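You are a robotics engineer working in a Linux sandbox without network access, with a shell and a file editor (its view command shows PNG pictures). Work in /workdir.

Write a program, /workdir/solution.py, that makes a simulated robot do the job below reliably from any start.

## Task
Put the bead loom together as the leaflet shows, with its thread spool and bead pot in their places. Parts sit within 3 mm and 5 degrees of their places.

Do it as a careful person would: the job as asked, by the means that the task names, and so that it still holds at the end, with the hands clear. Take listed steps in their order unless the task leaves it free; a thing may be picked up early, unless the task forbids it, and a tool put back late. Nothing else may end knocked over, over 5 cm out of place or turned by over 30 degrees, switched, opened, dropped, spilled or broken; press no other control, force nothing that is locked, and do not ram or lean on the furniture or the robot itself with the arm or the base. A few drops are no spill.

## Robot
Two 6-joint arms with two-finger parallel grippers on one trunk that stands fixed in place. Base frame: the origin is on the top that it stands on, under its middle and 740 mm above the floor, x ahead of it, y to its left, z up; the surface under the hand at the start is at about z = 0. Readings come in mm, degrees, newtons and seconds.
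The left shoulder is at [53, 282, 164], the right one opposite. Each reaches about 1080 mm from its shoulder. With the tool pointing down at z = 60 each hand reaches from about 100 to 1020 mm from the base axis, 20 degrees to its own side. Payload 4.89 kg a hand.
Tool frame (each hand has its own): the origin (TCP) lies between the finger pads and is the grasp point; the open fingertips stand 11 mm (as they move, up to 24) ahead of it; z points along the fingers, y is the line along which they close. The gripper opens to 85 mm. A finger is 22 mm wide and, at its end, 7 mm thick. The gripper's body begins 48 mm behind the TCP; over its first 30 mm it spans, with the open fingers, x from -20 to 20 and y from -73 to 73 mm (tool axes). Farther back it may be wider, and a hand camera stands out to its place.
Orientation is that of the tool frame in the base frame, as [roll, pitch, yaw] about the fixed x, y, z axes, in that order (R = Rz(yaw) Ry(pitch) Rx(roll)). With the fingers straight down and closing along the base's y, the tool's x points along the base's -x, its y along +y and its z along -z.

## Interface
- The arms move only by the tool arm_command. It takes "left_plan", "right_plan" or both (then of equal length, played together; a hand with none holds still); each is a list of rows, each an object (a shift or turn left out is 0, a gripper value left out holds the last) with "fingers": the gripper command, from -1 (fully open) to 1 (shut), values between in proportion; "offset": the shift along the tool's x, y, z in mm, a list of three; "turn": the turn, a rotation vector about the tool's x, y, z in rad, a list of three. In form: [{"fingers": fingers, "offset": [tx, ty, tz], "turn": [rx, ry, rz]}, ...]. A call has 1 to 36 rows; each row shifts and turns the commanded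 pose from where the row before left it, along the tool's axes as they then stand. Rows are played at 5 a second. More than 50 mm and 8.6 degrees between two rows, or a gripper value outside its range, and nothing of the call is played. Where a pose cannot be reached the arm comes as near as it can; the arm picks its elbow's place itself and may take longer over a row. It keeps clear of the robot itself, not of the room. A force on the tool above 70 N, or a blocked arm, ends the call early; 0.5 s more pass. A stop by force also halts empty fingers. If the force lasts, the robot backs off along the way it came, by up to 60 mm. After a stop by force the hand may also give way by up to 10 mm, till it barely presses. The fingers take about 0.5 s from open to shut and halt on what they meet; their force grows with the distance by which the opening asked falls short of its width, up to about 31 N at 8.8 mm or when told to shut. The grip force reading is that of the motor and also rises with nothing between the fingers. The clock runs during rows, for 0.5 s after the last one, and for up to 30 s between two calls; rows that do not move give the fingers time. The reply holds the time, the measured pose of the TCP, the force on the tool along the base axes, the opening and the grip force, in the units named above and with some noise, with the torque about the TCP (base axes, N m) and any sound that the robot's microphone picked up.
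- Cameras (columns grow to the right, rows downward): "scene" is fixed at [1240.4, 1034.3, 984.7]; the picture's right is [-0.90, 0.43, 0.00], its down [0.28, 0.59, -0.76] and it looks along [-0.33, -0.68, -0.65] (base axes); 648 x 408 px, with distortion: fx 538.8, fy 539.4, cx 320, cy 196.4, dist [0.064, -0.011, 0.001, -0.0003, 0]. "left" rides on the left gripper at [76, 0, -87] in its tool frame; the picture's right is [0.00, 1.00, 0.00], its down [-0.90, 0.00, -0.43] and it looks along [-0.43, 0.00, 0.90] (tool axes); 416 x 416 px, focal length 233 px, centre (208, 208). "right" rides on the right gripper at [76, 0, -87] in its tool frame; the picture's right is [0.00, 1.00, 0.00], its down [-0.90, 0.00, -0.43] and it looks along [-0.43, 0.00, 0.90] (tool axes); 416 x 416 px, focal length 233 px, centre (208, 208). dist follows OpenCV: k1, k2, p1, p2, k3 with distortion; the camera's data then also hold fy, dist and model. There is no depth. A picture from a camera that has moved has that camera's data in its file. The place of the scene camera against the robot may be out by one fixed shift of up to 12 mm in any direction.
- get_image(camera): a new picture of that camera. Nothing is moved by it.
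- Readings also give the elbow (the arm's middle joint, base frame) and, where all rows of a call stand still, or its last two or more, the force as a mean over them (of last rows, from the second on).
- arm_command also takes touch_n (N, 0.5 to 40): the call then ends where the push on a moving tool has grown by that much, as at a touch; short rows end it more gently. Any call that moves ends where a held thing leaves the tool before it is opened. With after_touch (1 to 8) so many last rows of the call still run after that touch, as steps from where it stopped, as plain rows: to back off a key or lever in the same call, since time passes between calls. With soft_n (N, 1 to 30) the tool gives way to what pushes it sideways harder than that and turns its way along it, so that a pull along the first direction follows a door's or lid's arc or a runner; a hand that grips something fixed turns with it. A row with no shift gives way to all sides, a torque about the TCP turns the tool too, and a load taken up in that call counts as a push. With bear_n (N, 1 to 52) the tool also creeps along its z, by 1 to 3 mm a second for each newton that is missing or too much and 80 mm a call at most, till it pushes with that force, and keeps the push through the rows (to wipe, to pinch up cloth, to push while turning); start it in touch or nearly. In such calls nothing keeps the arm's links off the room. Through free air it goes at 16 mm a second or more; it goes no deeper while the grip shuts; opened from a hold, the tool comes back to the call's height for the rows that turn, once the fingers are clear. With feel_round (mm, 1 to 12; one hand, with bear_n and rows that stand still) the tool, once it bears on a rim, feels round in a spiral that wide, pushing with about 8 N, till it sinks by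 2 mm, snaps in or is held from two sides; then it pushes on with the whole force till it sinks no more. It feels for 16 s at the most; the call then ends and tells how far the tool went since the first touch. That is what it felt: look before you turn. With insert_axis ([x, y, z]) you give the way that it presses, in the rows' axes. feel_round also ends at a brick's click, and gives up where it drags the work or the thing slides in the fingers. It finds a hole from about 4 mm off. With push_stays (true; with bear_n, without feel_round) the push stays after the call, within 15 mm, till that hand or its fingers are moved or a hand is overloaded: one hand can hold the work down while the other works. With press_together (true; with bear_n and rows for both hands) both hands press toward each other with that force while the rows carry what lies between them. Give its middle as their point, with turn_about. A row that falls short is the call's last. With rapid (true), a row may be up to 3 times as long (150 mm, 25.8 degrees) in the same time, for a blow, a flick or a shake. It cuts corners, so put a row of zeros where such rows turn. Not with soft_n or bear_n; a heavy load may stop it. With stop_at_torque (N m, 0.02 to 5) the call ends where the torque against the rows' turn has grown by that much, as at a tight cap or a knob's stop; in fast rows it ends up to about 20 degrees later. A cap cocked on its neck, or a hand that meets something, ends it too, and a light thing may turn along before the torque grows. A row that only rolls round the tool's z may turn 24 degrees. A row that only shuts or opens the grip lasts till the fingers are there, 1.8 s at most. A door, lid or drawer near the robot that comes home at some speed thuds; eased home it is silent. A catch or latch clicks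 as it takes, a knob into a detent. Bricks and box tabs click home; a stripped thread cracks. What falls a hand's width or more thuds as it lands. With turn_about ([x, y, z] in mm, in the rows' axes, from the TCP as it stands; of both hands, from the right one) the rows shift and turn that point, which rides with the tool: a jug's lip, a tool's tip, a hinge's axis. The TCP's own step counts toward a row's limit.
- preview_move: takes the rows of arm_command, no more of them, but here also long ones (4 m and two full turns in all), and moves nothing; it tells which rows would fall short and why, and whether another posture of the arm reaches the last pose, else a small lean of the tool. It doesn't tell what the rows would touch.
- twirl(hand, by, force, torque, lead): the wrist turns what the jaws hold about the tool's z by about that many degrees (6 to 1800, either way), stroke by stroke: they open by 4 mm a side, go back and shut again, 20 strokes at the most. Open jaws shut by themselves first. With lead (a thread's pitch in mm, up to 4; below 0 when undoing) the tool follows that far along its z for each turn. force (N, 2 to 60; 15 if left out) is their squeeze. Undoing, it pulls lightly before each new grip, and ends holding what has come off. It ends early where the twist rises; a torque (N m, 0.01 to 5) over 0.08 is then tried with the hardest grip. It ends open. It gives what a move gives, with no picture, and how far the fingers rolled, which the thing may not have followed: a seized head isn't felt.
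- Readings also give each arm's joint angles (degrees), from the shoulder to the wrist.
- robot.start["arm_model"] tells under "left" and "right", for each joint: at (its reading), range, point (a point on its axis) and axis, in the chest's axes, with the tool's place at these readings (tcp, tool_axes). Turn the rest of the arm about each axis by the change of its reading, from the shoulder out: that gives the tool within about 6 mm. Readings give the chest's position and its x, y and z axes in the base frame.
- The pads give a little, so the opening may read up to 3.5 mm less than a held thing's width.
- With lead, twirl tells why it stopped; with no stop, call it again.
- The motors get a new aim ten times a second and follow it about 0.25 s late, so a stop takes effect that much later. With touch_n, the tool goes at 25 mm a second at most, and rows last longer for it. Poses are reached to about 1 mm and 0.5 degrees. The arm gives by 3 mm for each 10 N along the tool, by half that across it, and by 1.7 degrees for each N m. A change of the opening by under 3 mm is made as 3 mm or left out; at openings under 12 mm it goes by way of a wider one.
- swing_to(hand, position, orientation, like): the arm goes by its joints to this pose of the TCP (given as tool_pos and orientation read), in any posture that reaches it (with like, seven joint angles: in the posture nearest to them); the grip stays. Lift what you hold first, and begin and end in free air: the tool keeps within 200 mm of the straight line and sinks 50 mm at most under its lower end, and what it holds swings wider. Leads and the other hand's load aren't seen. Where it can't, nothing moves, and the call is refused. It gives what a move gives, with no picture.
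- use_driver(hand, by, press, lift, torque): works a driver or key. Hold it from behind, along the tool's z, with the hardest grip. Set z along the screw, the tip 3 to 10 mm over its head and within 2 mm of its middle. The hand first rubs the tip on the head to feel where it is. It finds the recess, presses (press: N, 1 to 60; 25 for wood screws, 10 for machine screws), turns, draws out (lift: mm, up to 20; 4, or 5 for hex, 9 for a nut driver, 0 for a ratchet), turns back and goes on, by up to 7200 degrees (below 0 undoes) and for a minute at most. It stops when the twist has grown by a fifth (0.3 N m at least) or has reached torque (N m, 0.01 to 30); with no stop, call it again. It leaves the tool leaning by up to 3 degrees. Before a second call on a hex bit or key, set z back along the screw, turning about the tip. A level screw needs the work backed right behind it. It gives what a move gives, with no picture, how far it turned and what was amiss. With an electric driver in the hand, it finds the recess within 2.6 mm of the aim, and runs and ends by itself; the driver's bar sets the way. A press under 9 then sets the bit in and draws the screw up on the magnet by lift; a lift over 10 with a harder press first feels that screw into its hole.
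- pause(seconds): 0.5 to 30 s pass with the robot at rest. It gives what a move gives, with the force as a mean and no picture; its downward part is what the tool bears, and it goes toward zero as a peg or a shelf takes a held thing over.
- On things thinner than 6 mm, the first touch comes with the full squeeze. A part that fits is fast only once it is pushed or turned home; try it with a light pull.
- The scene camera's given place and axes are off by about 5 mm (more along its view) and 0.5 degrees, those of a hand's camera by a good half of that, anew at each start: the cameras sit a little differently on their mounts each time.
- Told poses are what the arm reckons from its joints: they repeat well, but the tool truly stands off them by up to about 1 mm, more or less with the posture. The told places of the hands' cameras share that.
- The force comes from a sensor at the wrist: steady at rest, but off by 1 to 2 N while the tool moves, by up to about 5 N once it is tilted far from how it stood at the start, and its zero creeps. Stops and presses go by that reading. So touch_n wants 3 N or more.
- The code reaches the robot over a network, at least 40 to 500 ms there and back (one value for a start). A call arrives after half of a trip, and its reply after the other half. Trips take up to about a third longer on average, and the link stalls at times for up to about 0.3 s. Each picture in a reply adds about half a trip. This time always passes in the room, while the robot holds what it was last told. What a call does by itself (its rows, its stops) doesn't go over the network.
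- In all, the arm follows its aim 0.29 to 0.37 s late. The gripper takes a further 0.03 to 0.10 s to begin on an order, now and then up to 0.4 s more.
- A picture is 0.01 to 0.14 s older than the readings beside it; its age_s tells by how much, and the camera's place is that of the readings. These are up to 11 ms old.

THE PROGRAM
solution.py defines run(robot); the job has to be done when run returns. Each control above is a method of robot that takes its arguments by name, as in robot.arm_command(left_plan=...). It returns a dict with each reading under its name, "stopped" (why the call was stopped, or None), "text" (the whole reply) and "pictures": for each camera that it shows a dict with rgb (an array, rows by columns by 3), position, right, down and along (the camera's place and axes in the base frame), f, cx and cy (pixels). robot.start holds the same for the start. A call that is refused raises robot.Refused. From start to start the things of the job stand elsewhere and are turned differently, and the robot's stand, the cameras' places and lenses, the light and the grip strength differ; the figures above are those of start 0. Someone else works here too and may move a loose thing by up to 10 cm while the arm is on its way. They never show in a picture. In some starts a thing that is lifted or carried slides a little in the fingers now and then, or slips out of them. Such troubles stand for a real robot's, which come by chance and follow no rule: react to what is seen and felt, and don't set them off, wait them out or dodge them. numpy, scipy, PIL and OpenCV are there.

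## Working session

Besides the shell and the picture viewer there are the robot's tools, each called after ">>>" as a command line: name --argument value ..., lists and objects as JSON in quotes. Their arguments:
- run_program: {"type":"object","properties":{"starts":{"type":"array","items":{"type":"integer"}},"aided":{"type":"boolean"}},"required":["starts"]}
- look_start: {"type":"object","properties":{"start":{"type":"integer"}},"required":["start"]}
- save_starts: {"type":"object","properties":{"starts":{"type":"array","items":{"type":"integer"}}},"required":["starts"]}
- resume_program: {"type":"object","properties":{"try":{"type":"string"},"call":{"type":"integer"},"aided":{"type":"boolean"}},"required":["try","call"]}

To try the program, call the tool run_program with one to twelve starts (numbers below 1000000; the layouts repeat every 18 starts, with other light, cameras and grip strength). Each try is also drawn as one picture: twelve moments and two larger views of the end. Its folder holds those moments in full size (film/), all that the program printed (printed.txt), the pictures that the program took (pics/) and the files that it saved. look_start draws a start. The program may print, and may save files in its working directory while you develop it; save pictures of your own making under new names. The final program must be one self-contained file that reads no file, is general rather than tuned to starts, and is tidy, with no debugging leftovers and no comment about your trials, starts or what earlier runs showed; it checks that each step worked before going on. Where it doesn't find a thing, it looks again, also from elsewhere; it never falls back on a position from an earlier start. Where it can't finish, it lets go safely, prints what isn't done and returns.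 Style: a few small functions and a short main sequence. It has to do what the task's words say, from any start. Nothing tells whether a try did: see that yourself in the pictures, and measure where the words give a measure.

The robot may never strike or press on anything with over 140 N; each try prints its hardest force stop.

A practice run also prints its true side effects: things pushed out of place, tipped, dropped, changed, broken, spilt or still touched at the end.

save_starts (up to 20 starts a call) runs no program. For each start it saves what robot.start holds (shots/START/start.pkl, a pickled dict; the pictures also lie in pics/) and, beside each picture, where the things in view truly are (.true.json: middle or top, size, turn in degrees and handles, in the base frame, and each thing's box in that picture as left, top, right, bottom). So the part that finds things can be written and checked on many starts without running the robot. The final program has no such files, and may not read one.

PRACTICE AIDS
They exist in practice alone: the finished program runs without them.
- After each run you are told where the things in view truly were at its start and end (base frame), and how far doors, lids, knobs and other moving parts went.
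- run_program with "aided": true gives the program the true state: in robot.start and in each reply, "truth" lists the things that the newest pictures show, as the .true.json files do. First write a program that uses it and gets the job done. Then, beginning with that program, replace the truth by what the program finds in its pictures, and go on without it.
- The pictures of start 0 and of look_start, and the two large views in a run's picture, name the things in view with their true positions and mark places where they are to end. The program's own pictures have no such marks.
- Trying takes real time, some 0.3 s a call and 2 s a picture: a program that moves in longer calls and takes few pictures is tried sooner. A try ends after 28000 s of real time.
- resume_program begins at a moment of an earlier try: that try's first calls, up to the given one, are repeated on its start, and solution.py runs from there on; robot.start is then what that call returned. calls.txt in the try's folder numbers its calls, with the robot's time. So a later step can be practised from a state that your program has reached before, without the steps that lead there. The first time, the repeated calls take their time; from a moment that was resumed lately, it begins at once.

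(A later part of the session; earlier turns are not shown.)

>>> run_program --starts '[210,211,212,213,214,215,216,217,218,219]'

```text
start 210: the program ran to its end; ended at 988 s after 333 calls; force stops 0; side effects: none; picture: runs/028_start210/film.png
truly, at the start (base frame, mm): loom base middle [806.0, 70.0, 26.0], turned 86.0 degrees; notched side plate middle [889.0, -319.0, 46.0], turned -25.0 degrees; notched side plate middle [908.0, -277.0, 46.0], turned -25.0 degrees; notched side plate middle [928.0, -236.0, 46.0], turned -25.0 degrees; notched side plate middle [947.0, -194.0, 46.0], turned -25.0 degrees; wooden roller middle [895.0, 500.0, 11.0], turned -166.0 degrees; steel warp bar middle [742.0, 262.0, 6.0], turned 98.0 degrees; wooden roller middle [996.0, 139.0, 11.0], turned 61.0 degrees; steel warp bar middle [802.0, 427.0, 6.0], turned -172.0 degrees; purple thread spool middle [750.0, -195.0, 19.0], turned -45.0 degrees; orange bead pot middle [743.0, 322.0, 18.0], turned -6.0 degrees; leaflet middle [546.0, -219.0, 133.0], turned 84.0 degrees; leaflet middle [554.0, 285.0, 133.0], turned -90.0 degrees; slotted stand middle [918.0, -257.0, 8.0], turned 65.0 degrees; green gemstone middle [308.0, 374.0, 12.0], turned -90.0 degrees; blue gemstone middle [308.0, 267.0, 13.0], turned -90.0 degrees
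truly, at the end (base frame, mm): loom base middle [805.0, 69.0, 26.0], turned 86.0 degrees; notched side plate middle [756.0, -40.0, 49.0], turned -93.0 degrees; notched side plate middle [840.0, -45.0, 49.0], turned -93.0 degrees; notched side plate middle [854.0, 179.0, 49.0], turned 86.0 degrees; notched side plate middle [770.0, 184.0, 49.0], turned 86.0 degrees; wooden roller middle [798.0, -56.0, 56.0], turned -94.0 degrees; steel warp bar middle [811.0, 165.0, 83.0], turned 86.0 degrees; wooden roller middle [812.0, 195.0, 56.0], turned 86.0 degrees; steel warp bar middle [799.0, -25.0, 83.0], turned 87.0 degrees; purple thread spool middle [802.0, 34.0, 39.0], turned -28.0 degrees; orange bead pot middle [808.0, 106.0, 30.0], turned 121.0 degrees; jump ring wire spool middle [400.0, -670.0, 75.0], turned 180.0 degrees
The loom is put together.

start 211: the program ran to its end; ended at 672 s after 294 calls; force stops 0; side effects: none; picture: runs/028_start211/film.png
truly, at the start (base frame, mm): loom base middle [857.0, -93.0, 26.0], turned 2.0 degrees; notched side plate middle [817.0, -387.0, 46.0], turned -20.0 degrees; notched side plate middle [833.0, -343.0, 46.0], turned -20.0 degrees; notched side plate middle [849.0, -300.0, 46.0], turned -20.0 degrees; notched side plate middle [865.0, -257.0, 46.0], turned -20.0 degrees; wooden roller middle [950.0, 395.0, 17.0], turned 14.0 degrees; steel warp bar middle [721.0, 334.0, 6.0], turned 139.0 degrees; wooden roller middle [722.0, 176.0, 11.0], turned -10.0 degrees; steel warp bar middle [820.0, 201.0, 6.0], turned 157.0 degrees; purple thread spool middle [982.0, -246.0, 19.0], turned -160.0 degrees; orange bead pot middle [923.0, 51.0, 18.0], turned 147.0 degrees; leaflet middle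 [554.0, 235.0, 133.0], turned -90.0 degrees; leaflet middle [520.0, -215.0, 133.0], turned 90.0 degrees; slotted stand middle [841.0, -322.0, 8.0], turned 70.0 degrees; roller rest middle [973.0, 311.0, 12.0], turned 87.0 degrees; green gemstone middle [308.0, 324.0, 12.0], turned -90.0 degrees
truly, at the end (base frame, mm): loom base middle [857.0, -93.0, 26.0], turned 2.0 degrees; notched side plate middle [747.0, -138.0, 49.0], turned -178.0 degrees; notched side plate middle [744.0, -54.0, 49.0], turned -178.0 degrees; notched side plate middle [971.0, -132.0, 49.0], turned 2.0 degrees; notched side plate middle [968.0, -48.0, 49.0], turned 2.0 degrees; wooden roller middle [984.0, -89.0, 56.0], turned -179.0 degrees; steel warp bar middle [762.0, -96.0, 83.0], turned 2.0 degrees; wooden roller middle [731.0, -97.0, 56.0], turned -178.0 degrees; steel warp bar middle [953.0, -90.0, 83.0], turned 2.0 degrees; purple thread spool middle [821.0, -94.0, 39.0], turned 114.0 degrees; orange bead pot middle [893.0, -92.0, 30.0], turned 116.0 degrees; jump ring wire spool middle [400.0, -720.0, 75.0], turned 180.0 degrees
The loom is put together.

start 212: the program ran to its end; ended at 797 s after 304 calls; force stops 0; side effects: none; picture: runs/028_start212/film.png
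truly, at the start (base frame, mm): loom base middle [849.0, 88.0, 26.0], turned 161.0 degrees; notched side plate middle [924.0, -223.0, 46.0], turned 9.0 degrees; notched side plate middle [916.0, -178.0, 46.0], turned 9.0 degrees; notched side plate middle [909.0, -132.0, 46.0], turned 9.0 degrees; notched side plate middle [901.0, -87.0, 46.0], turned 9.0 degrees; wooden roller middle [955.0, 266.0, 22.0], turned 88.0 degrees; steel warp bar middle [949.0, 505.0, 6.0], turned -40.0 degrees; wooden roller middle [957.0, 317.0, 22.0], turned 88.0 degrees; steel warp bar middle [765.0, 297.0, 6.0], turned -106.0 degrees; purple thread spool middle [992.0, -374.0, 19.0], turned 113.0 degrees; orange bead pot middle [740.0, 469.0, 18.0], turned 48.0 degrees; jump ring wire spool middle [400.0, -670.0, 75.0], turned -180.0 degrees; leaflet middle [554.0, 285.0, 133.0], turned -90.0 degrees; red sorting dish middle [270.0, -810.0, 76.0], turned -180.0 degrees; clasp jar middle [500.0, -890.0, 93.0], turned -180.0 degrees
truly, at the end (base frame, mm): loom base middle [849.0, 90.0, 26.0], turned 161.0 degrees; notched side plate middle [729.0, 87.0, 49.0], turned 161.0 degrees; notched side plate middle [940.0, 13.0, 49.0], turned -19.0 degrees; notched side plate middle [1033.0, -6.0, 6.0], turned -143.0 degrees; notched side plate middle [968.0, 93.0, 49.0], turned -19.0 degrees; wooden roller middle [955.0, 266.0, 22.0], turned 88.0 degrees; steel warp bar middle [949.0, 505.0, 6.0], turned -40.0 degrees; wooden roller middle [957.0, 317.0, 22.0], turned 88.0 degrees; steel warp bar middle [765.0, 297.0, 6.0], turned -106.0 degrees; purple thread spool middle [992.0, -374.0, 19.0], turned 113.0 degrees; orange bead pot middle [740.0, 469.0, 18.0], turned 48.0 degrees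; jump ring wire spool middle [400.0, -670.0, 75.0], turned -180.0 degrees
Setback: the plate slipped out of the fingers.
Setback: the leaflet met something on its way.
Not done: 1 x plate not in place; 1 x spool not in place; 1 x pot not in place; 2 x roller not in place; 2 x bar not in place

start 213: the program ran to its end; ended at 1157 s after 433 calls; force stops 0; side effects: none; picture: runs/028_start213/film.png
truly, at the start (base frame, mm): loom base middle [841.0, -72.0, 26.0], turned -134.0 degrees; notched side plate middle [935.0, -425.0, 46.0], turned 17.0 degrees; notched side plate middle [921.0, -381.0, 46.0], turned 17.0 degrees; notched side plate middle [908.0, -337.0, 46.0], turned 17.0 degrees; notched side plate middle [894.0, -293.0, 46.0], turned 17.0 degrees; wooden roller middle [926.0, 178.0, 17.0], turned -84.0 degrees; steel warp bar middle [889.0, 376.0, 6.0], turned -150.0 degrees; wooden roller middle [953.0, 360.0, 15.0], turned 179.0 degrees; steel warp bar middle [772.0, 256.0, 6.0], turned 99.0 degrees; purple thread spool middle [788.0, -327.0, 19.0], turned 26.0 degrees; orange bead pot middle [766.0, 198.0, 18.0], turned -87.0 degrees; leaflet middle [554.0, 135.0, 133.0], turned -90.0 degrees; green gemstone middle [308.0, 224.0, 12.0], turned -90.0 degrees; jump ring wire spool middle [400.0, -820.0, 75.0], turned 180.0 degrees; blue gemstone middle [308.0, 117.0, 13.0], turned -90.0 degrees; green gemstone middle [250.0, 227.0, 12.0], turned -90.0 degrees
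truly, at the end (base frame, mm): loom base middle [839.0, -73.0, 26.0], turned -133.0 degrees; notched side plate middle [732.0, -126.0, 49.0], turned -133.0 degrees; notched side plate middle [793.0, -184.0, 49.0], turned -133.0 degrees; notched side plate middle [885.0, 37.0, 49.0], turned 47.0 degrees; notched side plate middle [946.0, -20.0, 49.0], turned 47.0 degrees; wooden roller middle [753.0, -166.0, 56.0], turned 46.0 degrees; steel warp bar middle [904.0, -4.0, 83.0], turned -133.0 degrees; wooden roller middle [925.0, 18.0, 56.0], turned -133.0 degrees; steel warp bar middle [774.0, -143.0, 83.0], turned -133.0 degrees; purple thread spool middle [864.0, -47.0, 39.0], turned 92.0 degrees; orange bead pot middle [815.0, -99.0, 30.0], turned 82.0 degrees
Setback: the spool slipped out of the fingers.
Setback: the roller is not where it should be.
Setback: the roller slipped out of the fingers.
The loom is put together.

start 214: the program ran to its end; ended at 1243 s after 518 calls; force stops 0; side effects: none; picture: runs/028_start214/film.png
truly, at the start (base frame, mm): loom base middle [793.0, 12.0, 26.0], turned -69.0 degrees; notched side plate middle [784.0, -340.0, 46.0], turned 1.0 degrees; notched side plate middle [783.0, -294.0, 46.0], turned 1.0 degrees; notched side plate middle [782.0, -248.0, 46.0], turned 1.0 degrees; notched side plate middle [781.0, -203.0, 46.0], turned 1.0 degrees; wooden roller middle [930.0, 236.0, 22.0], turned 90.0 degrees; steel warp bar middle [823.0, 398.0, 6.0], turned -154.0 degrees; wooden roller middle [934.0, 443.0, 11.0], turned 106.0 degrees; steel warp bar middle [689.0, 266.0, 6.0], turned -15.0 degrees; purple thread spool middle [961.0, -52.0, 19.0], turned 123.0 degrees; orange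 bead pot middle [995.0, 122.0, 18.0], turned 155.0 degrees; leaflet middle [523.0, -236.0, 133.0], turned 92.0 degrees; leaflet middle [554.0, 235.0, 133.0], turned -90.0 degrees; slotted stand middle [783.0, -271.0, 8.0], turned 91.0 degrees; blue gemstone middle [308.0, 217.0, 13.0], turned -90.0 degrees; green gemstone middle [250.0, 216.0, 12.0], turned -90.0 degrees
truly, at the end (base frame, mm): loom base middle [793.0, 12.0, 26.0], turned -69.0 degrees; notched side plate middle [795.0, -108.0, 49.0], turned -69.0 degrees; notched side plate middle [873.0, -77.0, 49.0], turned -69.0 degrees; notched side plate middle [791.0, 131.0, 49.0], turned 112.0 degrees; notched side plate middle [713.0, 100.0, 49.0], turned 111.0 degrees; wooden roller middle [748.0, 128.0, 56.0], turned -69.0 degrees; steel warp bar middle [828.0, -77.0, 83.0], turned 111.0 degrees; wooden roller middle [839.0, -106.0, 56.0], turned 111.0 degrees; steel warp bar middle [759.0, 100.0, 83.0], turned 111.0 degrees; purple thread spool middle [780.0, 45.0, 39.0], turned 141.0 degrees; orange bead pot middle [807.0, -22.0, 30.0], turned 112.0 degrees; jump ring wire spool middle [400.0, -720.0, 75.0], turned 180.0 degrees
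Setback: the plate slipped out of the fingers.
Setback: the plate does not go in.
Setback: the roller is not where it should be.
The loom is put together.

start 215: the program ran to its end; ended at 1458 s after 553 calls; force stops 0; side effects: none; picture: runs/028_start215/film.png
truly, at the start (base frame, mm): loom base middle [924.0, 5.0, 26.0], turned -90.0 degrees; notched side plate middle [831.0, -343.0, 46.0], turned 14.0 degrees; notched side plate middle [820.0, -299.0, 46.0], turned 14.0 degrees; notched side plate middle [809.0, -254.0, 46.0], turned 14.0 degrees; notched side plate middle [797.0, -210.0, 46.0], turned 14.0 degrees; wooden roller middle [790.0, 83.0, 11.0], turned 161.0 degrees; steel warp bar middle [967.0, 457.0, 6.0], turned 92.0 degrees; wooden roller middle [777.0, 254.0, 11.0], turned -90.0 degrees; steel warp bar middle [948.0, 344.0, 12.0], turned 116.0 degrees; purple thread spool middle [833.0, -430.0, 19.0], turned 125.0 degrees; orange bead pot middle [733.0, -19.0, 18.0], turned 2.0 degrees; leaflet middle [554.0, 235.0, 133.0], turned -90.0 degrees; leaflet middle [586.0, -233.0, 133.0], turned 93.0 degrees; green gemstone middle [308.0, 324.0, 12.0], turned -90.0 degrees; blue gemstone middle [308.0, 217.0, 13.0], turned -90.0 degrees; red gemstone middle [250.0, 272.0, 14.0], turned -90.0 degrees
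truly, at the end (base frame, mm): loom base middle [924.0, 5.0, 26.0], turned -90.0 degrees; notched side plate middle [882.0, -108.0, 49.0], turned -90.0 degrees; notched side plate middle [967.0, -107.0, 49.0], turned -90.0 degrees; notched side plate middle [881.0, 116.0, 49.0], turned 91.0 degrees; notched side plate middle [965.0, 117.0, 49.0], turned 91.0 degrees; wooden roller middle [922.0, 131.0, 56.0], turned 91.0 degrees; steel warp bar middle [923.0, 100.0, 83.0], turned 90.0 degrees; wooden roller middle [924.0, -121.0, 56.0], turned -90.0 degrees; steel warp bar middle [924.0, -90.0, 83.0], turned 90.0 degrees; purple thread spool middle [923.0, 41.0, 39.0], turned -95.0 degrees; orange bead pot middle [924.0, -31.0, 30.0], turned 69.0 degrees; jump ring wire spool middle [400.0, -720.0, 75.0], turned -180.0 degrees
Setback: the plate slipped out of the fingers.
Setback: the plate slipped out of the fingers.
Setback: the spool slipped out of the fingers.
The loom is put together.

start 216: the program ran to its end; ended at 803 s after 305 calls; force stops 0; side effects: none; picture: runs/028_start216/film.png
truly, at the start (base frame, mm): loom base middle [843.0, -49.0, 26.0], turned 89.0 degrees; notched side plate middle [826.0, -400.0, 46.0], turned 17.0 degrees; notched side plate middle [813.0, -357.0, 46.0], turned 17.0 degrees; notched side plate middle [799.0, -313.0, 46.0], turned 17.0 degrees; notched side plate middle [785.0, -269.0, 46.0], turned 17.0 degrees; wooden roller middle [971.0, 188.0, 17.0], turned 125.0 degrees; steel warp bar middle [958.0, 419.0, 6.0], turned -43.0 degrees; wooden roller middle [739.0, -46.0, 11.0], turned -175.0 degrees; steel warp bar middle [790.0, 210.0, 6.0], turned -104.0 degrees; purple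 thread spool middle [999.0, -105.0, 19.0], turned -143.0 degrees; orange bead pot middle [710.0, 85.0, 18.0], turned 65.0 degrees; leaflet middle [554.0, 185.0, 133.0], turned -90.0 degrees; jump ring wire spool middle [400.0, -770.0, 75.0], turned -180.0 degrees; blue gemstone middle [308.0, 167.0, 13.0], turned -90.0 degrees; green gemstone middle [308.0, 274.0, 12.0], turned -90.0 degrees; red gemstone middle [250.0, 222.0, 14.0], turned -90.0 degrees
truly, at the end (base frame, mm): loom base middle [843.0, -49.0, 26.0], turned 89.0 degrees; notched side plate middle [882.0, -162.0, 49.0], turned -91.0 degrees; notched side plate middle [798.0, -160.0, 49.0], turned -91.0 degrees; notched side plate middle [803.0, 64.0, 49.0], turned 89.0 degrees; notched side plate middle [887.0, 62.0, 49.0], turned 89.0 degrees; wooden roller middle [846.0, 78.0, 56.0], turned 89.0 degrees; steel warp bar middle [841.0, -144.0, 83.0], turned -92.0 degrees; wooden roller middle [840.0, -175.0, 56.0], turned 89.0 degrees; steel warp bar middle [845.0, 46.0, 83.0], turned -91.0 degrees; purple thread spool middle [842.0, -85.0, 39.0], turned 115.0 degrees; orange bead pot middle [844.0, -13.0, 30.0], turned -46.0 degrees; jump ring wire spool middle [400.0, -770.0, 75.0], turned -180.0 degrees
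The loom is put together.

start 217: the program ran to its end; ended at 807 s after 314 calls; force stops 0; side effects: none; picture: runs/028_start217/film.png
truly, at the start (base frame, mm): loom base middle [772.0, 48.0, 26.0], turned -92.0 degrees; notched side plate middle [857.0, -290.0, 46.0], turned -11.0 degrees; notched side plate middle [866.0, -245.0, 46.0], turned -11.0 degrees; notched side plate middle [874.0, -200.0, 46.0], turned -11.0 degrees; notched side plate middle [883.0, -154.0, 46.0], turned -11.0 degrees; wooden roller middle [1028.0, 185.0, 11.0], turned 165.0 degrees; steel warp bar middle [915.0, 81.0, 6.0], turned 176.0 degrees; wooden roller middle [924.0, 238.0, 22.0], turned 89.0 degrees; steel warp bar middle [919.0, 380.0, 8.0], turned 46.0 degrees; purple thread spool middle [768.0, -259.0, 19.0], turned -132.0 degrees; orange bead pot middle [722.0, 256.0, 18.0], turned -24.0 degrees; leaflet middle [554.0, 185.0, 133.0], turned -90.0 degrees; leaflet middle [572.0, -303.0, 133.0], turned 85.0 degrees; green gemstone middle [308.0, 274.0, 12.0], turned -90.0 degrees; green gemstone middle [250.0, 277.0, 12.0], turned -90.0 degrees; large stone tray middle [250.0, 222.0, 6.0], turned -90.0 degrees
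truly, at the end (base frame, mm): loom base middle [768.0, 46.0, 26.0], turned -91.0 degrees; notched side plate middle [809.0, -67.0, 49.0], turned -91.0 degrees; notched side plate middle [725.0, -66.0, 49.0], turned -91.0 degrees; notched side plate middle [728.0, 159.0, 49.0], turned 89.0 degrees; notched side plate middle [812.0, 158.0, 49.0], turned 89.0 degrees; wooden roller middle [767.0, -80.0, 56.0], turned 89.0 degrees; steel warp bar middle [767.0, -49.0, 83.0], turned -91.0 degrees; wooden roller middle [770.0, 172.0, 56.0], turned 89.0 degrees; steel warp bar middle [771.0, 141.0, 83.0], turned 89.0 degrees; purple thread spool middle [769.0, 83.0, 39.0], turned 169.0 degrees; orange bead pot middle [768.0, 11.0, 30.0], turned -7.0 degrees; jump ring wire spool middle [400.0, -770.0, 75.0], turned 180.0 degrees
The loom is put together.

start 218: the program ran to its end; ended at 1118 s after 387 calls; force stops 0; side effects: none; picture: runs/028_start218/film.png
truly, at the start (base frame, mm): loom base middle [870.0, 11.0, 26.0], turned 95.0 degrees; notched side plate middle [778.0, -358.0, 46.0], turned -23.0 degrees; notched side plate middle [796.0, -316.0, 46.0], turned -23.0 degrees; notched side plate middle [814.0, -274.0, 46.0], turned -23.0 degrees; notched side plate middle [831.0, -231.0, 46.0], turned -23.0 degrees; wooden roller middle [1016.0, 76.0, 11.0], turned 13.0 degrees; steel warp bar middle [682.0, 211.0, 6.0], turned -167.0 degrees; wooden roller middle [722.0, 72.0, 11.0], turned 25.0 degrees; steel warp bar middle [848.0, 190.0, 6.0], turned 75.0 degrees; purple thread spool middle [930.0, -363.0, 19.0], turned 145.0 degrees; orange bead pot middle [746.0, 256.0, 18.0], turned -80.0 degrees; leaflet middle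 [554.0, 235.0, 133.0], turned -90.0 degrees; jump ring wire spool middle [400.0, -720.0, 75.0], turned 180.0 degrees; roller rest middle [904.0, 308.0, 12.0], turned 97.0 degrees; red sorting dish middle [270.0, -860.0, 76.0], turned 180.0 degrees; jar lid middle [500.0, -940.0, 128.0], turned 180.0 degrees
truly, at the end (base frame, mm): loom base middle [871.0, 13.0, 26.0], turned 95.0 degrees; notched side plate middle [838.0, -103.0, 49.0], turned -85.0 degrees; notched side plate middle [922.0, -96.0, 49.0], turned -85.0 degrees; notched side plate middle [903.0, 128.0, 49.0], turned 95.0 degrees; notched side plate middle [820.0, 121.0, 49.0], turned 94.0 degrees; wooden roller middle [882.0, -113.0, 56.0], turned 94.0 degrees; steel warp bar middle [862.0, 108.0, 83.0], turned -86.0 degrees; wooden roller middle [861.0, 138.0, 56.0], turned -85.0 degrees; steel warp bar middle [879.0, -83.0, 83.0], turned 95.0 degrees; purple thread spool middle [873.0, -24.0, 39.0], turned 140.0 degrees; orange bead pot middle [867.0, 48.0, 30.0], turned -112.0 degrees; jump ring wire spool middle [400.0, -720.0, 75.0], turned 180.0 degrees
Setback: the leaflet met something on its way.
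The loom is put together.

start 219: the program ran to its end; ended at 1208 s after 403 calls; force stops 0; side effects: none; picture: runs/028_start219/film.png
truly, at the start (base frame, mm): loom base middle [843.0, -47.0, 26.0], turned 90.0 degrees; notched side plate middle [980.0, -391.0, 46.0], turned 34.0 degrees; notched side plate middle [955.0, -353.0, 46.0], turned 34.0 degrees; notched side plate middle [929.0, -315.0, 46.0], turned 34.0 degrees; notched side plate middle [903.0, -277.0, 46.0], turned 34.0 degrees; wooden roller middle [997.0, -39.0, 11.0], turned -103.0 degrees; steel warp bar middle [911.0, 202.0, 12.0], turned -176.0 degrees; wooden roller middle [747.0, 311.0, 11.0], turned -171.0 degrees; steel warp bar middle [939.0, 412.0, 6.0], turned 59.0 degrees; purple thread spool middle [764.0, -273.0, 19.0], turned -132.0 degrees; orange bead pot middle [769.0, 172.0, 18.0], turned 142.0 degrees; leaflet middle [554.0, 185.0, 133.0], turned -90.0 degrees; jump ring wire spool middle [400.0, -770.0, 75.0], turned 180.0 degrees; blue gemstone middle [308.0, 167.0, 13.0], turned -90.0 degrees; red gemstone middle [250.0, 222.0, 14.0], turned -90.0 degrees; large stone tray middle [250.0, 222.0, 6.0], turned -90.0 degrees
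truly, at the end (base frame, mm): loom base middle [840.0, -47.0, 26.0], turned 89.0 degrees; notched side plate middle [884.0, 65.0, 49.0], turned 89.0 degrees; notched side plate middle [800.0, 66.0, 49.0], turned 89.0 degrees; notched side plate middle [797.0, -158.0, 49.0], turned -91.0 degrees; notched side plate middle [881.0, -159.0, 49.0], turned -91.0 degrees; wooden roller middle [838.0, -173.0, 56.0], turned -90.0 degrees; steel warp bar middle [839.0, -142.0, 83.0], turned -91.0 degrees; wooden roller middle [842.0, 79.0, 56.0], turned 89.0 degrees; steel warp bar middle [841.0, 49.0, 83.0], turned 89.0 degrees; purple thread spool middle [840.0, -83.0, 39.0], turned -102.0 degrees; orange bead pot middle [841.0, -11.0, 30.0], turned 80.0 degrees; jump ring wire spool middle [400.0, -770.0, 75.0], turned 180.0 degrees
Setback: the bar is not where it should be.
Setback: the leaflet met something on its way.
The loom is put together.
```

View /workdir/runs/028_start212/film.png

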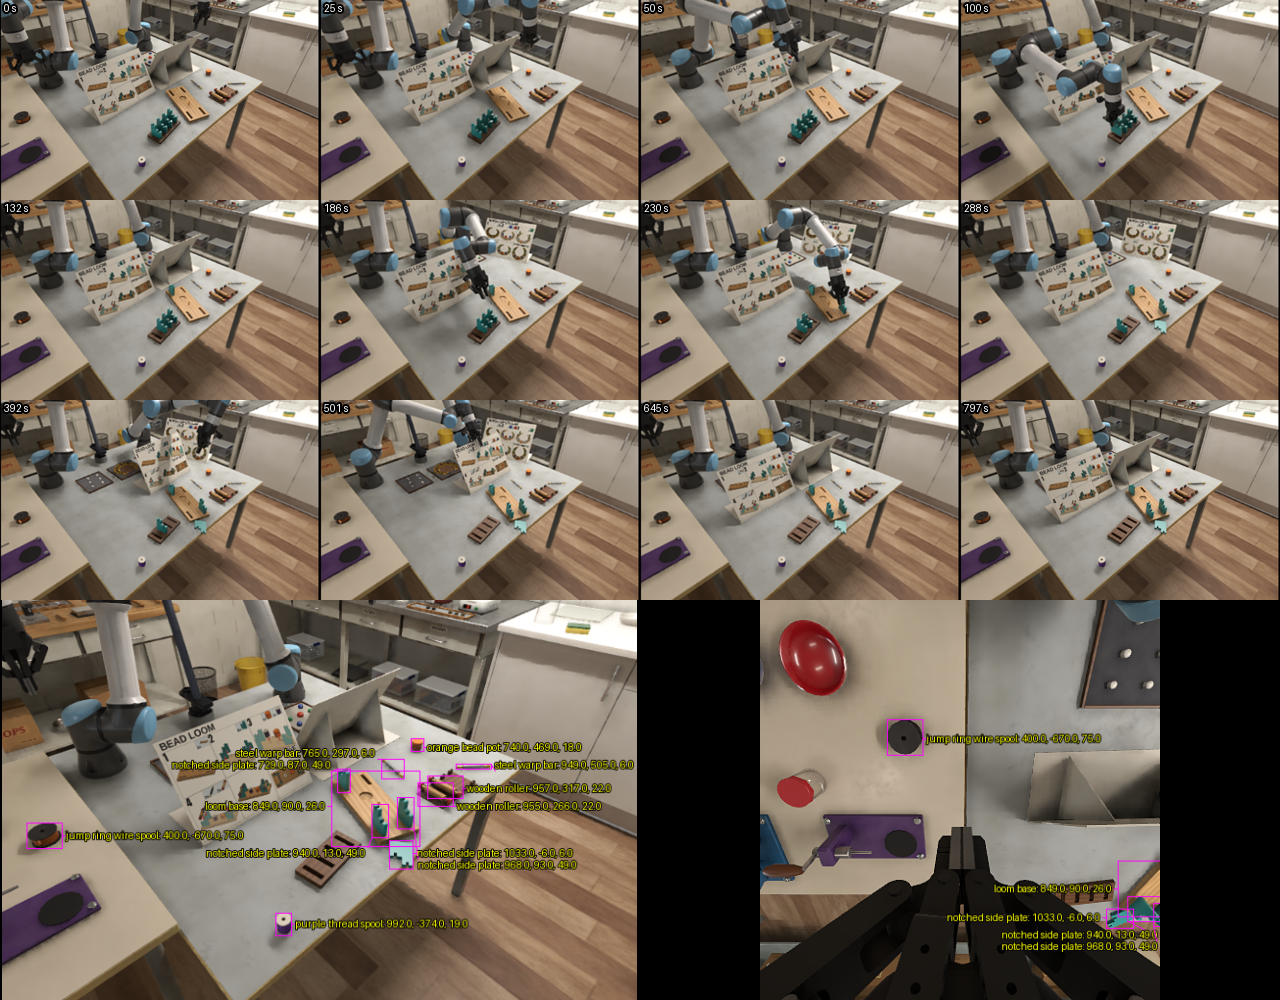

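```bash
cd /workdir && sed -n 850,1300p solution.py
```

```text
        """The same, with more merit for a pose in a free seat, and less for one that floats or sinks into things."""
        merit, pose = self.fitted(pose, spread)
        if self.kind in RODS and not self.is_seated(pose):
            laid = laid_down(self.kind, pose, self.others)
            if max(mismatch(self.kind, pose, laid)) > 0.7:
                merit, pose = max((merit - 0.2, pose), self.fitted(laid, ON_TABLE), key=itemgetter(0))
        sunk = np.mean(distances(carry(pose, self.points - 2 * self.normals), self.others, 0) < -0.5)
        return merit + (0.1 if self.is_seated(pose) else -sunk), pose

    def best_fit(self, poses, spread):
        """The best of the fits from these poses; a second try along the thing's length frees one that caught short."""
        if not len(poses):
            return 0, None
        best = max((self.judged(pose, spread) for pose in poses), key=itemgetter(0))
        along = np.eye(3)[BOUNDS[self.kind].half.argmax()] * self.size / 6
        slide = spread @ np.linalg.pinv(spread) @ np.r_[best[1][:3, :3] @ along, 0, 0, 0]
        retries = [self.judged(moved(best[1], sign * slide[:3]), spread) for sign in (-1, 1) if best[0] < CERTAIN]
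        return max([best] + retries, key=itemgetter(0))

    def best_guess(self, area, propped):
        """The best fit that random guesses in the area lead to. Things with like ends are tried both ways round."""
        seeds = []
        for _ in range(round(self.scale)):
            poses = self.guesses(8000, propped)
            middles = (poses @ BOUNDS[self.kind].pose[:, 3])[:, :3]
            poses = poses[look_up(area, middles) & (distances(middles, self.others, 1) > 0)]
            scores = [score for first in range(0, len(poses), 250) for score in self.scores(poses[first:first + 250])]
            seeds += list(poses[np.argsort(scores)[::-1][:24]])
        spread = propped_up(self.kind) if propped else ON_TABLE
        poses = self.climb(np.array(seeds), spread * np.repeat([self.scale, 2], 3))[:5] if seeds else []
        poses += [pose @ turn("z", 180) for pose in poses if self.kind in ("base", "rest", "stand", "leaflet", "plate")]
        return self.best_fit(poses, spread)


def locate(model, views, others, spread):
    """The merit and pose of the best fit near where a thing is expected."""
    search = Search(model, views, others)
    merit, pose = search.judged(model.pose, spread)
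    if merit < CERTAIN:
        nearby = search.climb(np.tile(model.pose, (6, 1, 1)), spread)[:2]
        merit, pose = better_of(model.kind, (merit, pose), search.best_fit([model.pose] + nearby, spread))
    if SHAPES[model.kind][0].round:
        pose = pose @ step_pose(-step_between(model.pose, pose) * np.r_[0, 0, 0, UP])
    return merit, pose


def find(model, views, others, top, best=(0, None)):
    """The merit and pose of the best fit anywhere on the kit's part of the table, given the best one so far."""
    kind, area = model.kind, ndimage.binary_erosion(top, iterations=4) & (CELLS[..., 0] > KIT_BEYOND)
    search = Search(model, views, others, top if kind == "leaflet" else area)
    seats = [seat for seat in search.seats if search.scores(seat[None]) > 0.1]
    best = better_of(kind, best, search.best_fit(seats, in_seat(kind)))
    for propped in (False, True) if kind in PLACES else (False,):
        if best[0] < CERTAIN:
            best = better_of(kind, best, search.best_guess(area, propped))
    return best


def better_of(kind, first, second):
    """Of two fits the first, which is the likelier one, unless the second is clearly better and truly another."""
    if first[0] < FOUND:
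        return max(first, second, key=itemgetter(0))
    if second[0] < first[0] + 0.05:
        return first
    away, turned = mismatch(kind, first[1], second[1])
    return second if away > 3 or turned > 10 else first


def locate_held(part, tool, view, others):
    """The merit and pose of the best fit for a part between this tool's pads; only a rod is fitted along them."""
    along = 2.5 if part.kind in RODS else 0
    return Search(part, [view], others).fitted(part.pose, leeway((along, 1.2, 0), (0.4, 0.8, 0.4), tool))


# ---------------------------------------------------------------- what is where

class Room:
    """What is known of the table and the things on it."""

    def __init__(self):
        self.things = []
        self.top = self.ground = None      # the cells that lie on the table, and those that are open ground
        self.in_doubt = True

    def all(self, kind):
        return [thing for thing in self.things if thing.kind == kind]

    def besides(self, *left_out):
        return [thing for thing in self.things if thing not in left_out]

    def missing(self):
        return [kind for kind, count in STOCK.items() if len(self.all(kind)) < count]

    def riders(self, holder):
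        """The parts that sit in a thing."""
        return [part for part in self.things if seat_of(part, [holder])[0]]

    def open_work(self):
        """The first kind of part in the leaflet's order that isn't all in place: its loose parts and empty seats."""
        for base, kind in product(self.all("base"), PLACES):
            seated = self.riders(base)
            if empty := free_seats(kind, [base], seated):
                return [part for part in self.all(kind) if part not in seated], empty
        return [], []

    def recheck(self, thing, views, anywhere=False):
        """Brings a thing and its riders up to date, seeking it anywhere if asked to. Tells whether it was found."""
        group = [thing] + self.riders(thing)
        model = replace(thing, parts=[Thing(part.kind, inverse(thing.pose) @ part.pose) for part in group[1:]])
        others = self.besides(*group)
        flat = thing.kind not in PLACES or abs(corners_of(thing.solids())[:, 2].min()) < 0.3
        spread = in_seat(thing.kind) if seat_of(thing, others)[0] else ON_TABLE if flat else propped_up(thing.kind)
        merit, pose = locate(model, views, others, spread)
        if anywhere and merit < (CERTAIN if thing.kind in PLACES else LIKELY):
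            merit, pose = find(model, views, others, self.top, (merit, pose))
        if merit < FOUND:
            return False
        motion = pose @ inverse(thing.pose)
        for member in group:
            member.pose = motion @ member.pose
        self.settle(thing)
        return True

    def settle(self, part):
        """Takes a part that is about in a seat to be exactly in it."""
        holder, seat = seat_of(part, self.things)
        if holder:
            part.pose = seat

    def discover(self, kind, views):
        """Adds a thing of this kind, and with the stand its plates. Tells whether there was one."""
        loads = [[Thing("plate", place) for place in RACK[:4]]] if kind == "stand" and not self.all("plate") else []
        for parts in loads + [[]]:
            merit, pose = find(Thing(kind, np.eye(4), parts), views, self.things, self.top)
            if merit > FOUND:
                self.things += [Thing(kind, pose)] + [Thing(part.kind, pose @ part.pose) for part in parts]
                self.settle(self.things[-1])
                return True
        return False

    def take_stock(self, views):
        """Checks all that is known against views of the whole table, and finds what is missing."""
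        if self.top is None:
            self.top = table_top(views)
        for kind, count in STOCK.items():
            for thing in self.all(kind):
                if not self.recheck(thing, views, anywhere=True) and kind in PLACES:
                    self.things.remove(thing)
            while len(self.all(kind)) < count and self.discover(kind, views):
                pass
            if kind == "base" and self.ground is None:
                fit({base: ON_TABLE for base in self.all(kind)}, views, self.things, calibrate=True)
        if self.ground is None and len(self.all("leaflet")) == STOCK["leaflet"]:
            fit({thing: ON_TABLE for thing in self.things if thing.kind in ("base", "rest", "leaflet")},
                views, self.things, calibrate=True)
            self.ground = open_ground(views, self.things, self.top)
        self.in_doubt = False


# ---------------------------------------------------------------- keeping clear

LINKS = ((8, 56, 60), (4, 60, 60), (16, 62, 45), (4, 43, 43), (2, 43, 43), (4, 43, 43), (2, 43, 43), (4, 43, 43))
BALL_LINK, BALL_SHARE, BALL_RADIUS = map(np.array, zip(*[
    (link, share, first + share * (last - first))
    for link, (count, first, last) in enumerate(LINKS) for share in np.linspace(0, 1, count)]))
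BODY_BALLS = balls_of(PALM + CAMERA_HOUSINGS)
TIGHT = np.array([0.8, 8.0, 10.0])       # the least clearance for the fingers, the hand's body and the arm
ROOMY = np.array([5.0, 22.0, 35.0])
IN_TRANSIT = np.array([25.0, 25.0, 30.0])


@lru_cache(None)
def finger_balls(gap):
    """The corners of the fingertips, then balls that fill the fingers."""
    tips = [(x, side * (gap / 2 + y), tip_ahead(gap), 0) for x in (-11, 0, 11) for y in (0, 7) for side in (-1, 1)]
    return np.vstack([tips, balls_of(finger_solids(gap))])


def ball_clearance(poses, balls, things):
    return (distances(carry(poses, balls[:, :3]), things, 26 + balls[:, 3].max()) - balls[:, 3]).min(-1)


def arm_clearance(side, joints, things):
    corners = arm_at(side, joints)[1]
    first, last = corners[..., BALL_LINK, :], corners[..., BALL_LINK + 1, :]
    return (distances(first + BALL_SHARE[:, None] * (last - first), things, 100) - BALL_RADIUS).min(-1)


def clearances(side, joints, balls, things):
    """The room left round these balls (the fingers and what they hold), the hand's body and the arm."""
    tools = arm_at(side, joints)[0]
    return np.stack([ball_clearance(tools, balls, things), ball_clearance(tools, BODY_BALLS, things),
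                     arm_clearance(side, joints, things)], -1)


def crowding(room_left, which):
    """What it costs to come this near to things with the fingers (0), the hand's body (1) or the arm (2)."""
    lack = np.maximum(ROOMY[which] - room_left, 0) / (ROOMY - TIGHT)[which]
    return np.where(lack > 1, np.inf, 3 * lack ** 2)


def joint_line(start, end):
    return np.linspace(start, end, int(np.abs(end - start)[:5].max() / 1.2 + abs(end - start)[5] / 8) + 2)


def find_route(side, start, end, balls, things):
    """Joint angles to pass through from start to end without touching anything, or None."""
    needs = np.minimum(IN_TRANSIT, clearances(side, np.array([start, end]), balls, things) - 2)
    if needs[1].min() < -4:
        return None

    def is_free(a, b, need):
        line = joint_line(a, b)
        arm_is_free = (arm_clearance(side, line, things) > need[2]).all()
        return arm_is_free and (clearances(side, line, balls, things) > need).all()

    if is_free(start, end, needs.min(0)):
        return [end]
    chance = np.random.default_rng(0)
    exits = [[], []]
    for attempt in range(150):
        for which, joints in enumerate((start, end)):
            rise = np.array([0, -1, 0, -1, 0, 0]) * (4 + 4 * (attempt % 8))
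            via = joints + rise + chance.normal(size=6) * [4, 3, 10, 12, 8, 0] * min(attempt // 8, 6) / 3
            via = via.clip(JOINT_LOW, JOINT_HIGH)
            if not is_free(joints, via, needs[which]):
                continue
            exits[which].append(via)
            for other in exits[1 - which][::-1][:4]:
                if is_free(via, other, IN_TRANSIT):
                    return [via, other][::1 - 2 * which] + [end]
    return None


# ---------------------------------------------------------------- choosing grips

BACK_OFF = 55.0
# How deep each part goes into its seat, and how far it may slide in the fingers and still be seated straight.
ENTRY = {"plate": 12.0, "spool": 32.0, "pot": 8.0, "roller": 18.0, "bar": 14.0}
MOST_SLIP = {"plate": 20.0, "spool": 25.0, "pot": 16.0, "roller": 3.0, "bar": 3.0}
LOWEST_RIM = 8.0
RISE = {kind: depth + 24 for kind, depth in ENTRY.items()}


@dataclass
class Grip:
    tool: np.ndarray       # the tool's pose in the part's frame
    width: float
    opening: float
    cost: float


def grip_at(frame, pad, width, opening, cost):
    """A grip with the tool turned as frame is, and the fingertips this far past frame's origin."""
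    return Grip(frame @ shift(0, 0, pad - tip_ahead(width)), width, opening, cost)


def face_grips():
    """A plate taken by its two faces."""
    spots = ((8, 48, 0), (0, 42, 0.2), (15, 55, 0.3), (0, 34, 0.5), (16, 63, 1), (-14, 36, 1))
    return [grip_at(shift(x, 0, z) @ turn("zy", flip, tilt) @ DOWN, 11, 12, opening, cost + extra)
            for flip, tilt, (x, z, cost), (opening, extra)
            in product((0, 180), range(-120, 121, 10), spots, ((26, 0), (20, 0.7)))]


def edge_grips():
    """A plate taken by its two sides, or by its foot and its low shoulder."""
    spans = [(shift(0, 0, z), 60) for z in (44, 28, 13)] + [(shift(-13, 0, 27.5) @ turn("y", 90), 55)]
    grips = []
    for (middle, width), flip, tilt in product(spans, (0, 180), range(-160, 161, 10)):
        slant = np.radians(tilt)
        flush = 9 * abs(np.sin(slant)) + 11 * abs(np.cos(slant))      # leaves the fingertips level with its middle
        for (back, cost), (spare, extra) in product(((0, 2.5), (flush - 4, 3.5), (flush - 1, 6)), ((14, 0), (7, 1.5))):
            frame = middle @ shift(0, -np.sign(tilt) * back, 0) @ turn("z", -90) @ turn("zy", flip, tilt) @ DOWN
            grips.append(grip_at(frame, 9, width, width + spare, cost + extra))
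    return grips


def rod_grips(diameter):
    grips = []
    for roll, along, depth in product(range(-40, 41, 10), (0, -14, 14, -27, 27), (3, 4, 5, 7, 10)):
        slant = np.radians(abs(roll))
        frame = shift(0, 0, along) @ turn("y", 90 + roll)
        pad = (depth - 11 * np.sin(slant)) / np.cos(slant)
        cost = 16 / depth ** 1.3 + abs(along / 16) ** 3 + 4 * slant ** 2
        grips += [grip_at(frame, pad, diameter, diameter + spare, cost + extra) for spare, extra in ((14, 0), (7, 1))]
    return grips


def drum_grips(diameter, height, spots):
    """The spool or the pot taken round its side, or by its two ends when it has fallen over."""
    ways = [(shift(0, 0, z) @ turn("y", tilt), 10, diameter, cost)
            for (z, cost), tilt in product(spots, range(-180, 180, 10))]
    ways += [(shift(0, 0, height / 2) @ turn("x", angle), 6, height, 1) for angle in (-90, 90)]
    return [grip_at(frame @ DOWN, pad, width, width + spare, cost + extra)
            for (frame, pad, width, cost), (spare, extra) in product(ways, ((16, 0), (8, 1)))]


def usable(kind, grips):
    """The grips in which nothing but the pads touches the part."""
    def room_left(grip):
        balls = np.vstack([finger_balls(grip.opening), BODY_BALLS])
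        return min((solid.distance(carry(grip.tool, balls[:, :3])) - balls[:, 3]).min() for solid in SHAPES[kind])

    return [grip for grip in grips if room_left(grip) > 2.5]


def spins(step):
    return [turn("z", angle) for angle in np.arange(0, 360, step)]


GRIPS = {kind: usable(kind, grips) for kind, grips in {
    "plate": face_grips() + edge_grips(), "roller": rod_grips(22), "bar": rod_grips(12),
    "spool": drum_grips(32, 38, ((22, 0), (30, 0.5))),
    "pot": drum_grips(40, 35, ((26, 0), (31, 0.5), (17, 2)))}.items()}
ROD_SYMMETRIES = np.array([spin @ turn("x", flip) for spin in spins(5) for flip in (0, 180)])
SYMMETRIES = {"plate": np.eye(4)[None], "roller": ROD_SYMMETRIES, "bar": ROD_SYMMETRIES,
              "spool": np.array([spin @ flip for spin in spins(15) for flip in (np.eye(4), shift(0, 0, 38) @ DOWN)]),
              "pot": np.array(spins(15))}


@dataclass
class Transfer:
    """How one arm moves a part: the grip, and the part's pose where it is taken and where it is set down."""
    part: Thing
    side: str
    grip: Grip
    source: np.ndarray
    target: np.ndarray
    cost: float

    @property
    def tools(self):
        return [self.source @ self.grip.tool, self.target @ self.grip.tool]


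class GripCosts:
    """What each grip costs at one pose of a part, for each way that the part can be turned into itself."""

    def __init__(self, side, kind, grips, pose, things, failed=()):
        self.side, self.things, self.grips = side, things, grips
        self.poses = pose @ SYMMETRIES[kind]
        tools = self.poses[None] @ np.array([grip.tool for grip in self.grips])[:, None]
        self.stations = np.stack([tools, tools @ shift(0, 0, -BACK_OFF), shift(0, 0, RISE[kind]) @ tools], 2)
        tilt = np.degrees(np.arccos(np.clip(-tools[..., 2, 2], -1, 1)))
        tips = np.array([finger_balls(grip.opening)[:12, :3].T for grip in grips])
        lowest = (tools[..., 2, :3] @ tips).min(-1) + tools[..., 2, 3]
        likely = (tilt < 75) & (lowest > TIGHT[0])
        self.joints = np.full(tilt.shape + (3, 6), np.nan)
        self.joints[likely] = joints_for(side, self.stations[likely])
        stretch = np.maximum(30 - self.joints[..., 2].min(-1), 0) / 16
        self.costs = np.where(np.isfinite(stretch), (tilt / 28) ** 2 + stretch ** 2, np.inf)
        for tool in (tool for transfer in failed if transfer.side == side for tool in transfer.tools):
            self.costs += 2 * np.exp(-(((tools - tool) / [0.4, 0.4, 0.4, 30]) ** 2).sum((2, 3)))
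        self.known = np.isinf(self.costs)

    def work_out(self, totals):
        """Adds the cost of crowding for the most promising grips that still lack it."""
        totals = np.where(self.known, np.inf, totals)
        batch = np.argsort(totals, None)[:min(200, np.isfinite(totals).sum())]
        grip, way = np.unravel_index(batch, totals.shape)
        costs = crowding(arm_clearance(self.side, self.joints[grip, way], self.things).min(1), 2)
        costs += crowding(ball_clearance(self.stations[grip, way], BODY_BALLS, self.things).min(1), 1)
        openings = np.array([self.grips[index].opening for index in grip])
        for opening in set(openings[np.isfinite(costs)]):
            at = np.isfinite(costs) & (openings == opening)
            stations = self.stations[grip[at], way[at]]
            costs[at] += crowding(ball_clearance(stations, finger_balls(opening), self.things).min(1), 0)
        self.costs[grip, way] += costs
        self.known[grip, way] = True


def join(part, source, target, limit):
    """The cheapest transfer that one grip allows between two poses, or None."""
    own = np.array([grip.cost for grip in source.grips])
    while True:
        floors = own + source.costs.min(1) + target.costs.min(1)
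        best = floors.argmin()
        if not floors[best] < limit:
            return None
        first, second = source.costs[best].argmin(), target.costs[best].argmin()
        if not source.known[best, first]:
            source.work_out(source.costs + (own + target.costs.min(1))[:, None])
        elif not target.known[best, second]:
            target.work_out(target.costs + (own + source.costs.min(1))[:, None])
        else:
            poses = source.poses[first], target.poses[second]
            return Transfer(part, source.side, source.grips[best], *poses, floors[best])


def can_take(part, things):
    """Whether either arm has any grip on a part where it lies."""
    others = [thing for thing in things if thing is not part]
    sources = (GripCosts(side, part.kind, GRIPS[part.kind], part.pose, others) for side in SIDES)
    return any(join(part, source, source, np.inf) for source in sources)


def uncovered(kind, targets, things):
    """The targets over which no loose part lies in the way."""
    loose = [thing for thing in things if thing.kind in PLACES and not seat_of(thing, things)[0]]
    lifts, balls = np.array([shift(0, 0, height) for height in (3, ENTRY[kind], RISE[kind])]), balls_of(SHAPES[kind])
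    return [pose for pose in targets if ball_clearance(lifts @ pose, balls, loose).min() > 1]


def plan_transfer(part, targets, things, failed, limit):
    """The cheapest way for either arm to take a part to one of the targets for less than limit, or None.

    Ways that are like the failed ones cost more.
    """
    others = [thing for thing in things if thing is not part]
    best, targets = None, uncovered(part.kind, targets, others)
    for side in SIDES:
        source = GripCosts(side, part.kind, GRIPS[part.kind], part.pose, others, failed)
        for pose in targets if source.costs.min() < limit else ():
            target = GripCosts(side, part.kind, GRIPS[part.kind], pose, others, failed)
            best = join(part, source, target, best.cost if best else limit) or best
    return best


def plan_set_down(side, part, grip, targets, things):
    """The pose at one of the targets in which a held part is set down most easily and nearest by, or None."""
    best, limit = None, np.inf
    for target in targets:
        there = GripCosts(side, part.kind, [grip], target, [thing for thing in things if thing is not part])
        there.work_out(there.costs)
        costs = there.costs[0] + np.linalg.norm(there.poses - part.pose, axis=1) @ [0.5, 0, 0, 0.005]
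        if costs.min() < limit:
            best, limit = there.poses[costs.argmin()], costs.min()
    return best


# ---------------------------------------------------------------- sliding the leaflets out of the arms' way

PINCHES = [Grip(shift(0, 55, 265) @ turn("x", -29.8) @ shift(0, 0, -28) @ turn("z", angle) @ DOWN, 3, 45, 0)
           for angle in (0, 180)]
PINCH_BACK_OFF = 85.0
SKIM = 12.0       # a leaflet is carried so low that it stays upright if it slips
SHOVE_COST = 2.5


@dataclass
class Shove:
    """How one arm slides a leaflet: the grip, and the leaflet's poses along the way."""
    leaflet: Thing
    side: str
    grip: Grip
    way: np.ndarray
    cost: float


def leaflet_poses(leaflet, things, room):
```

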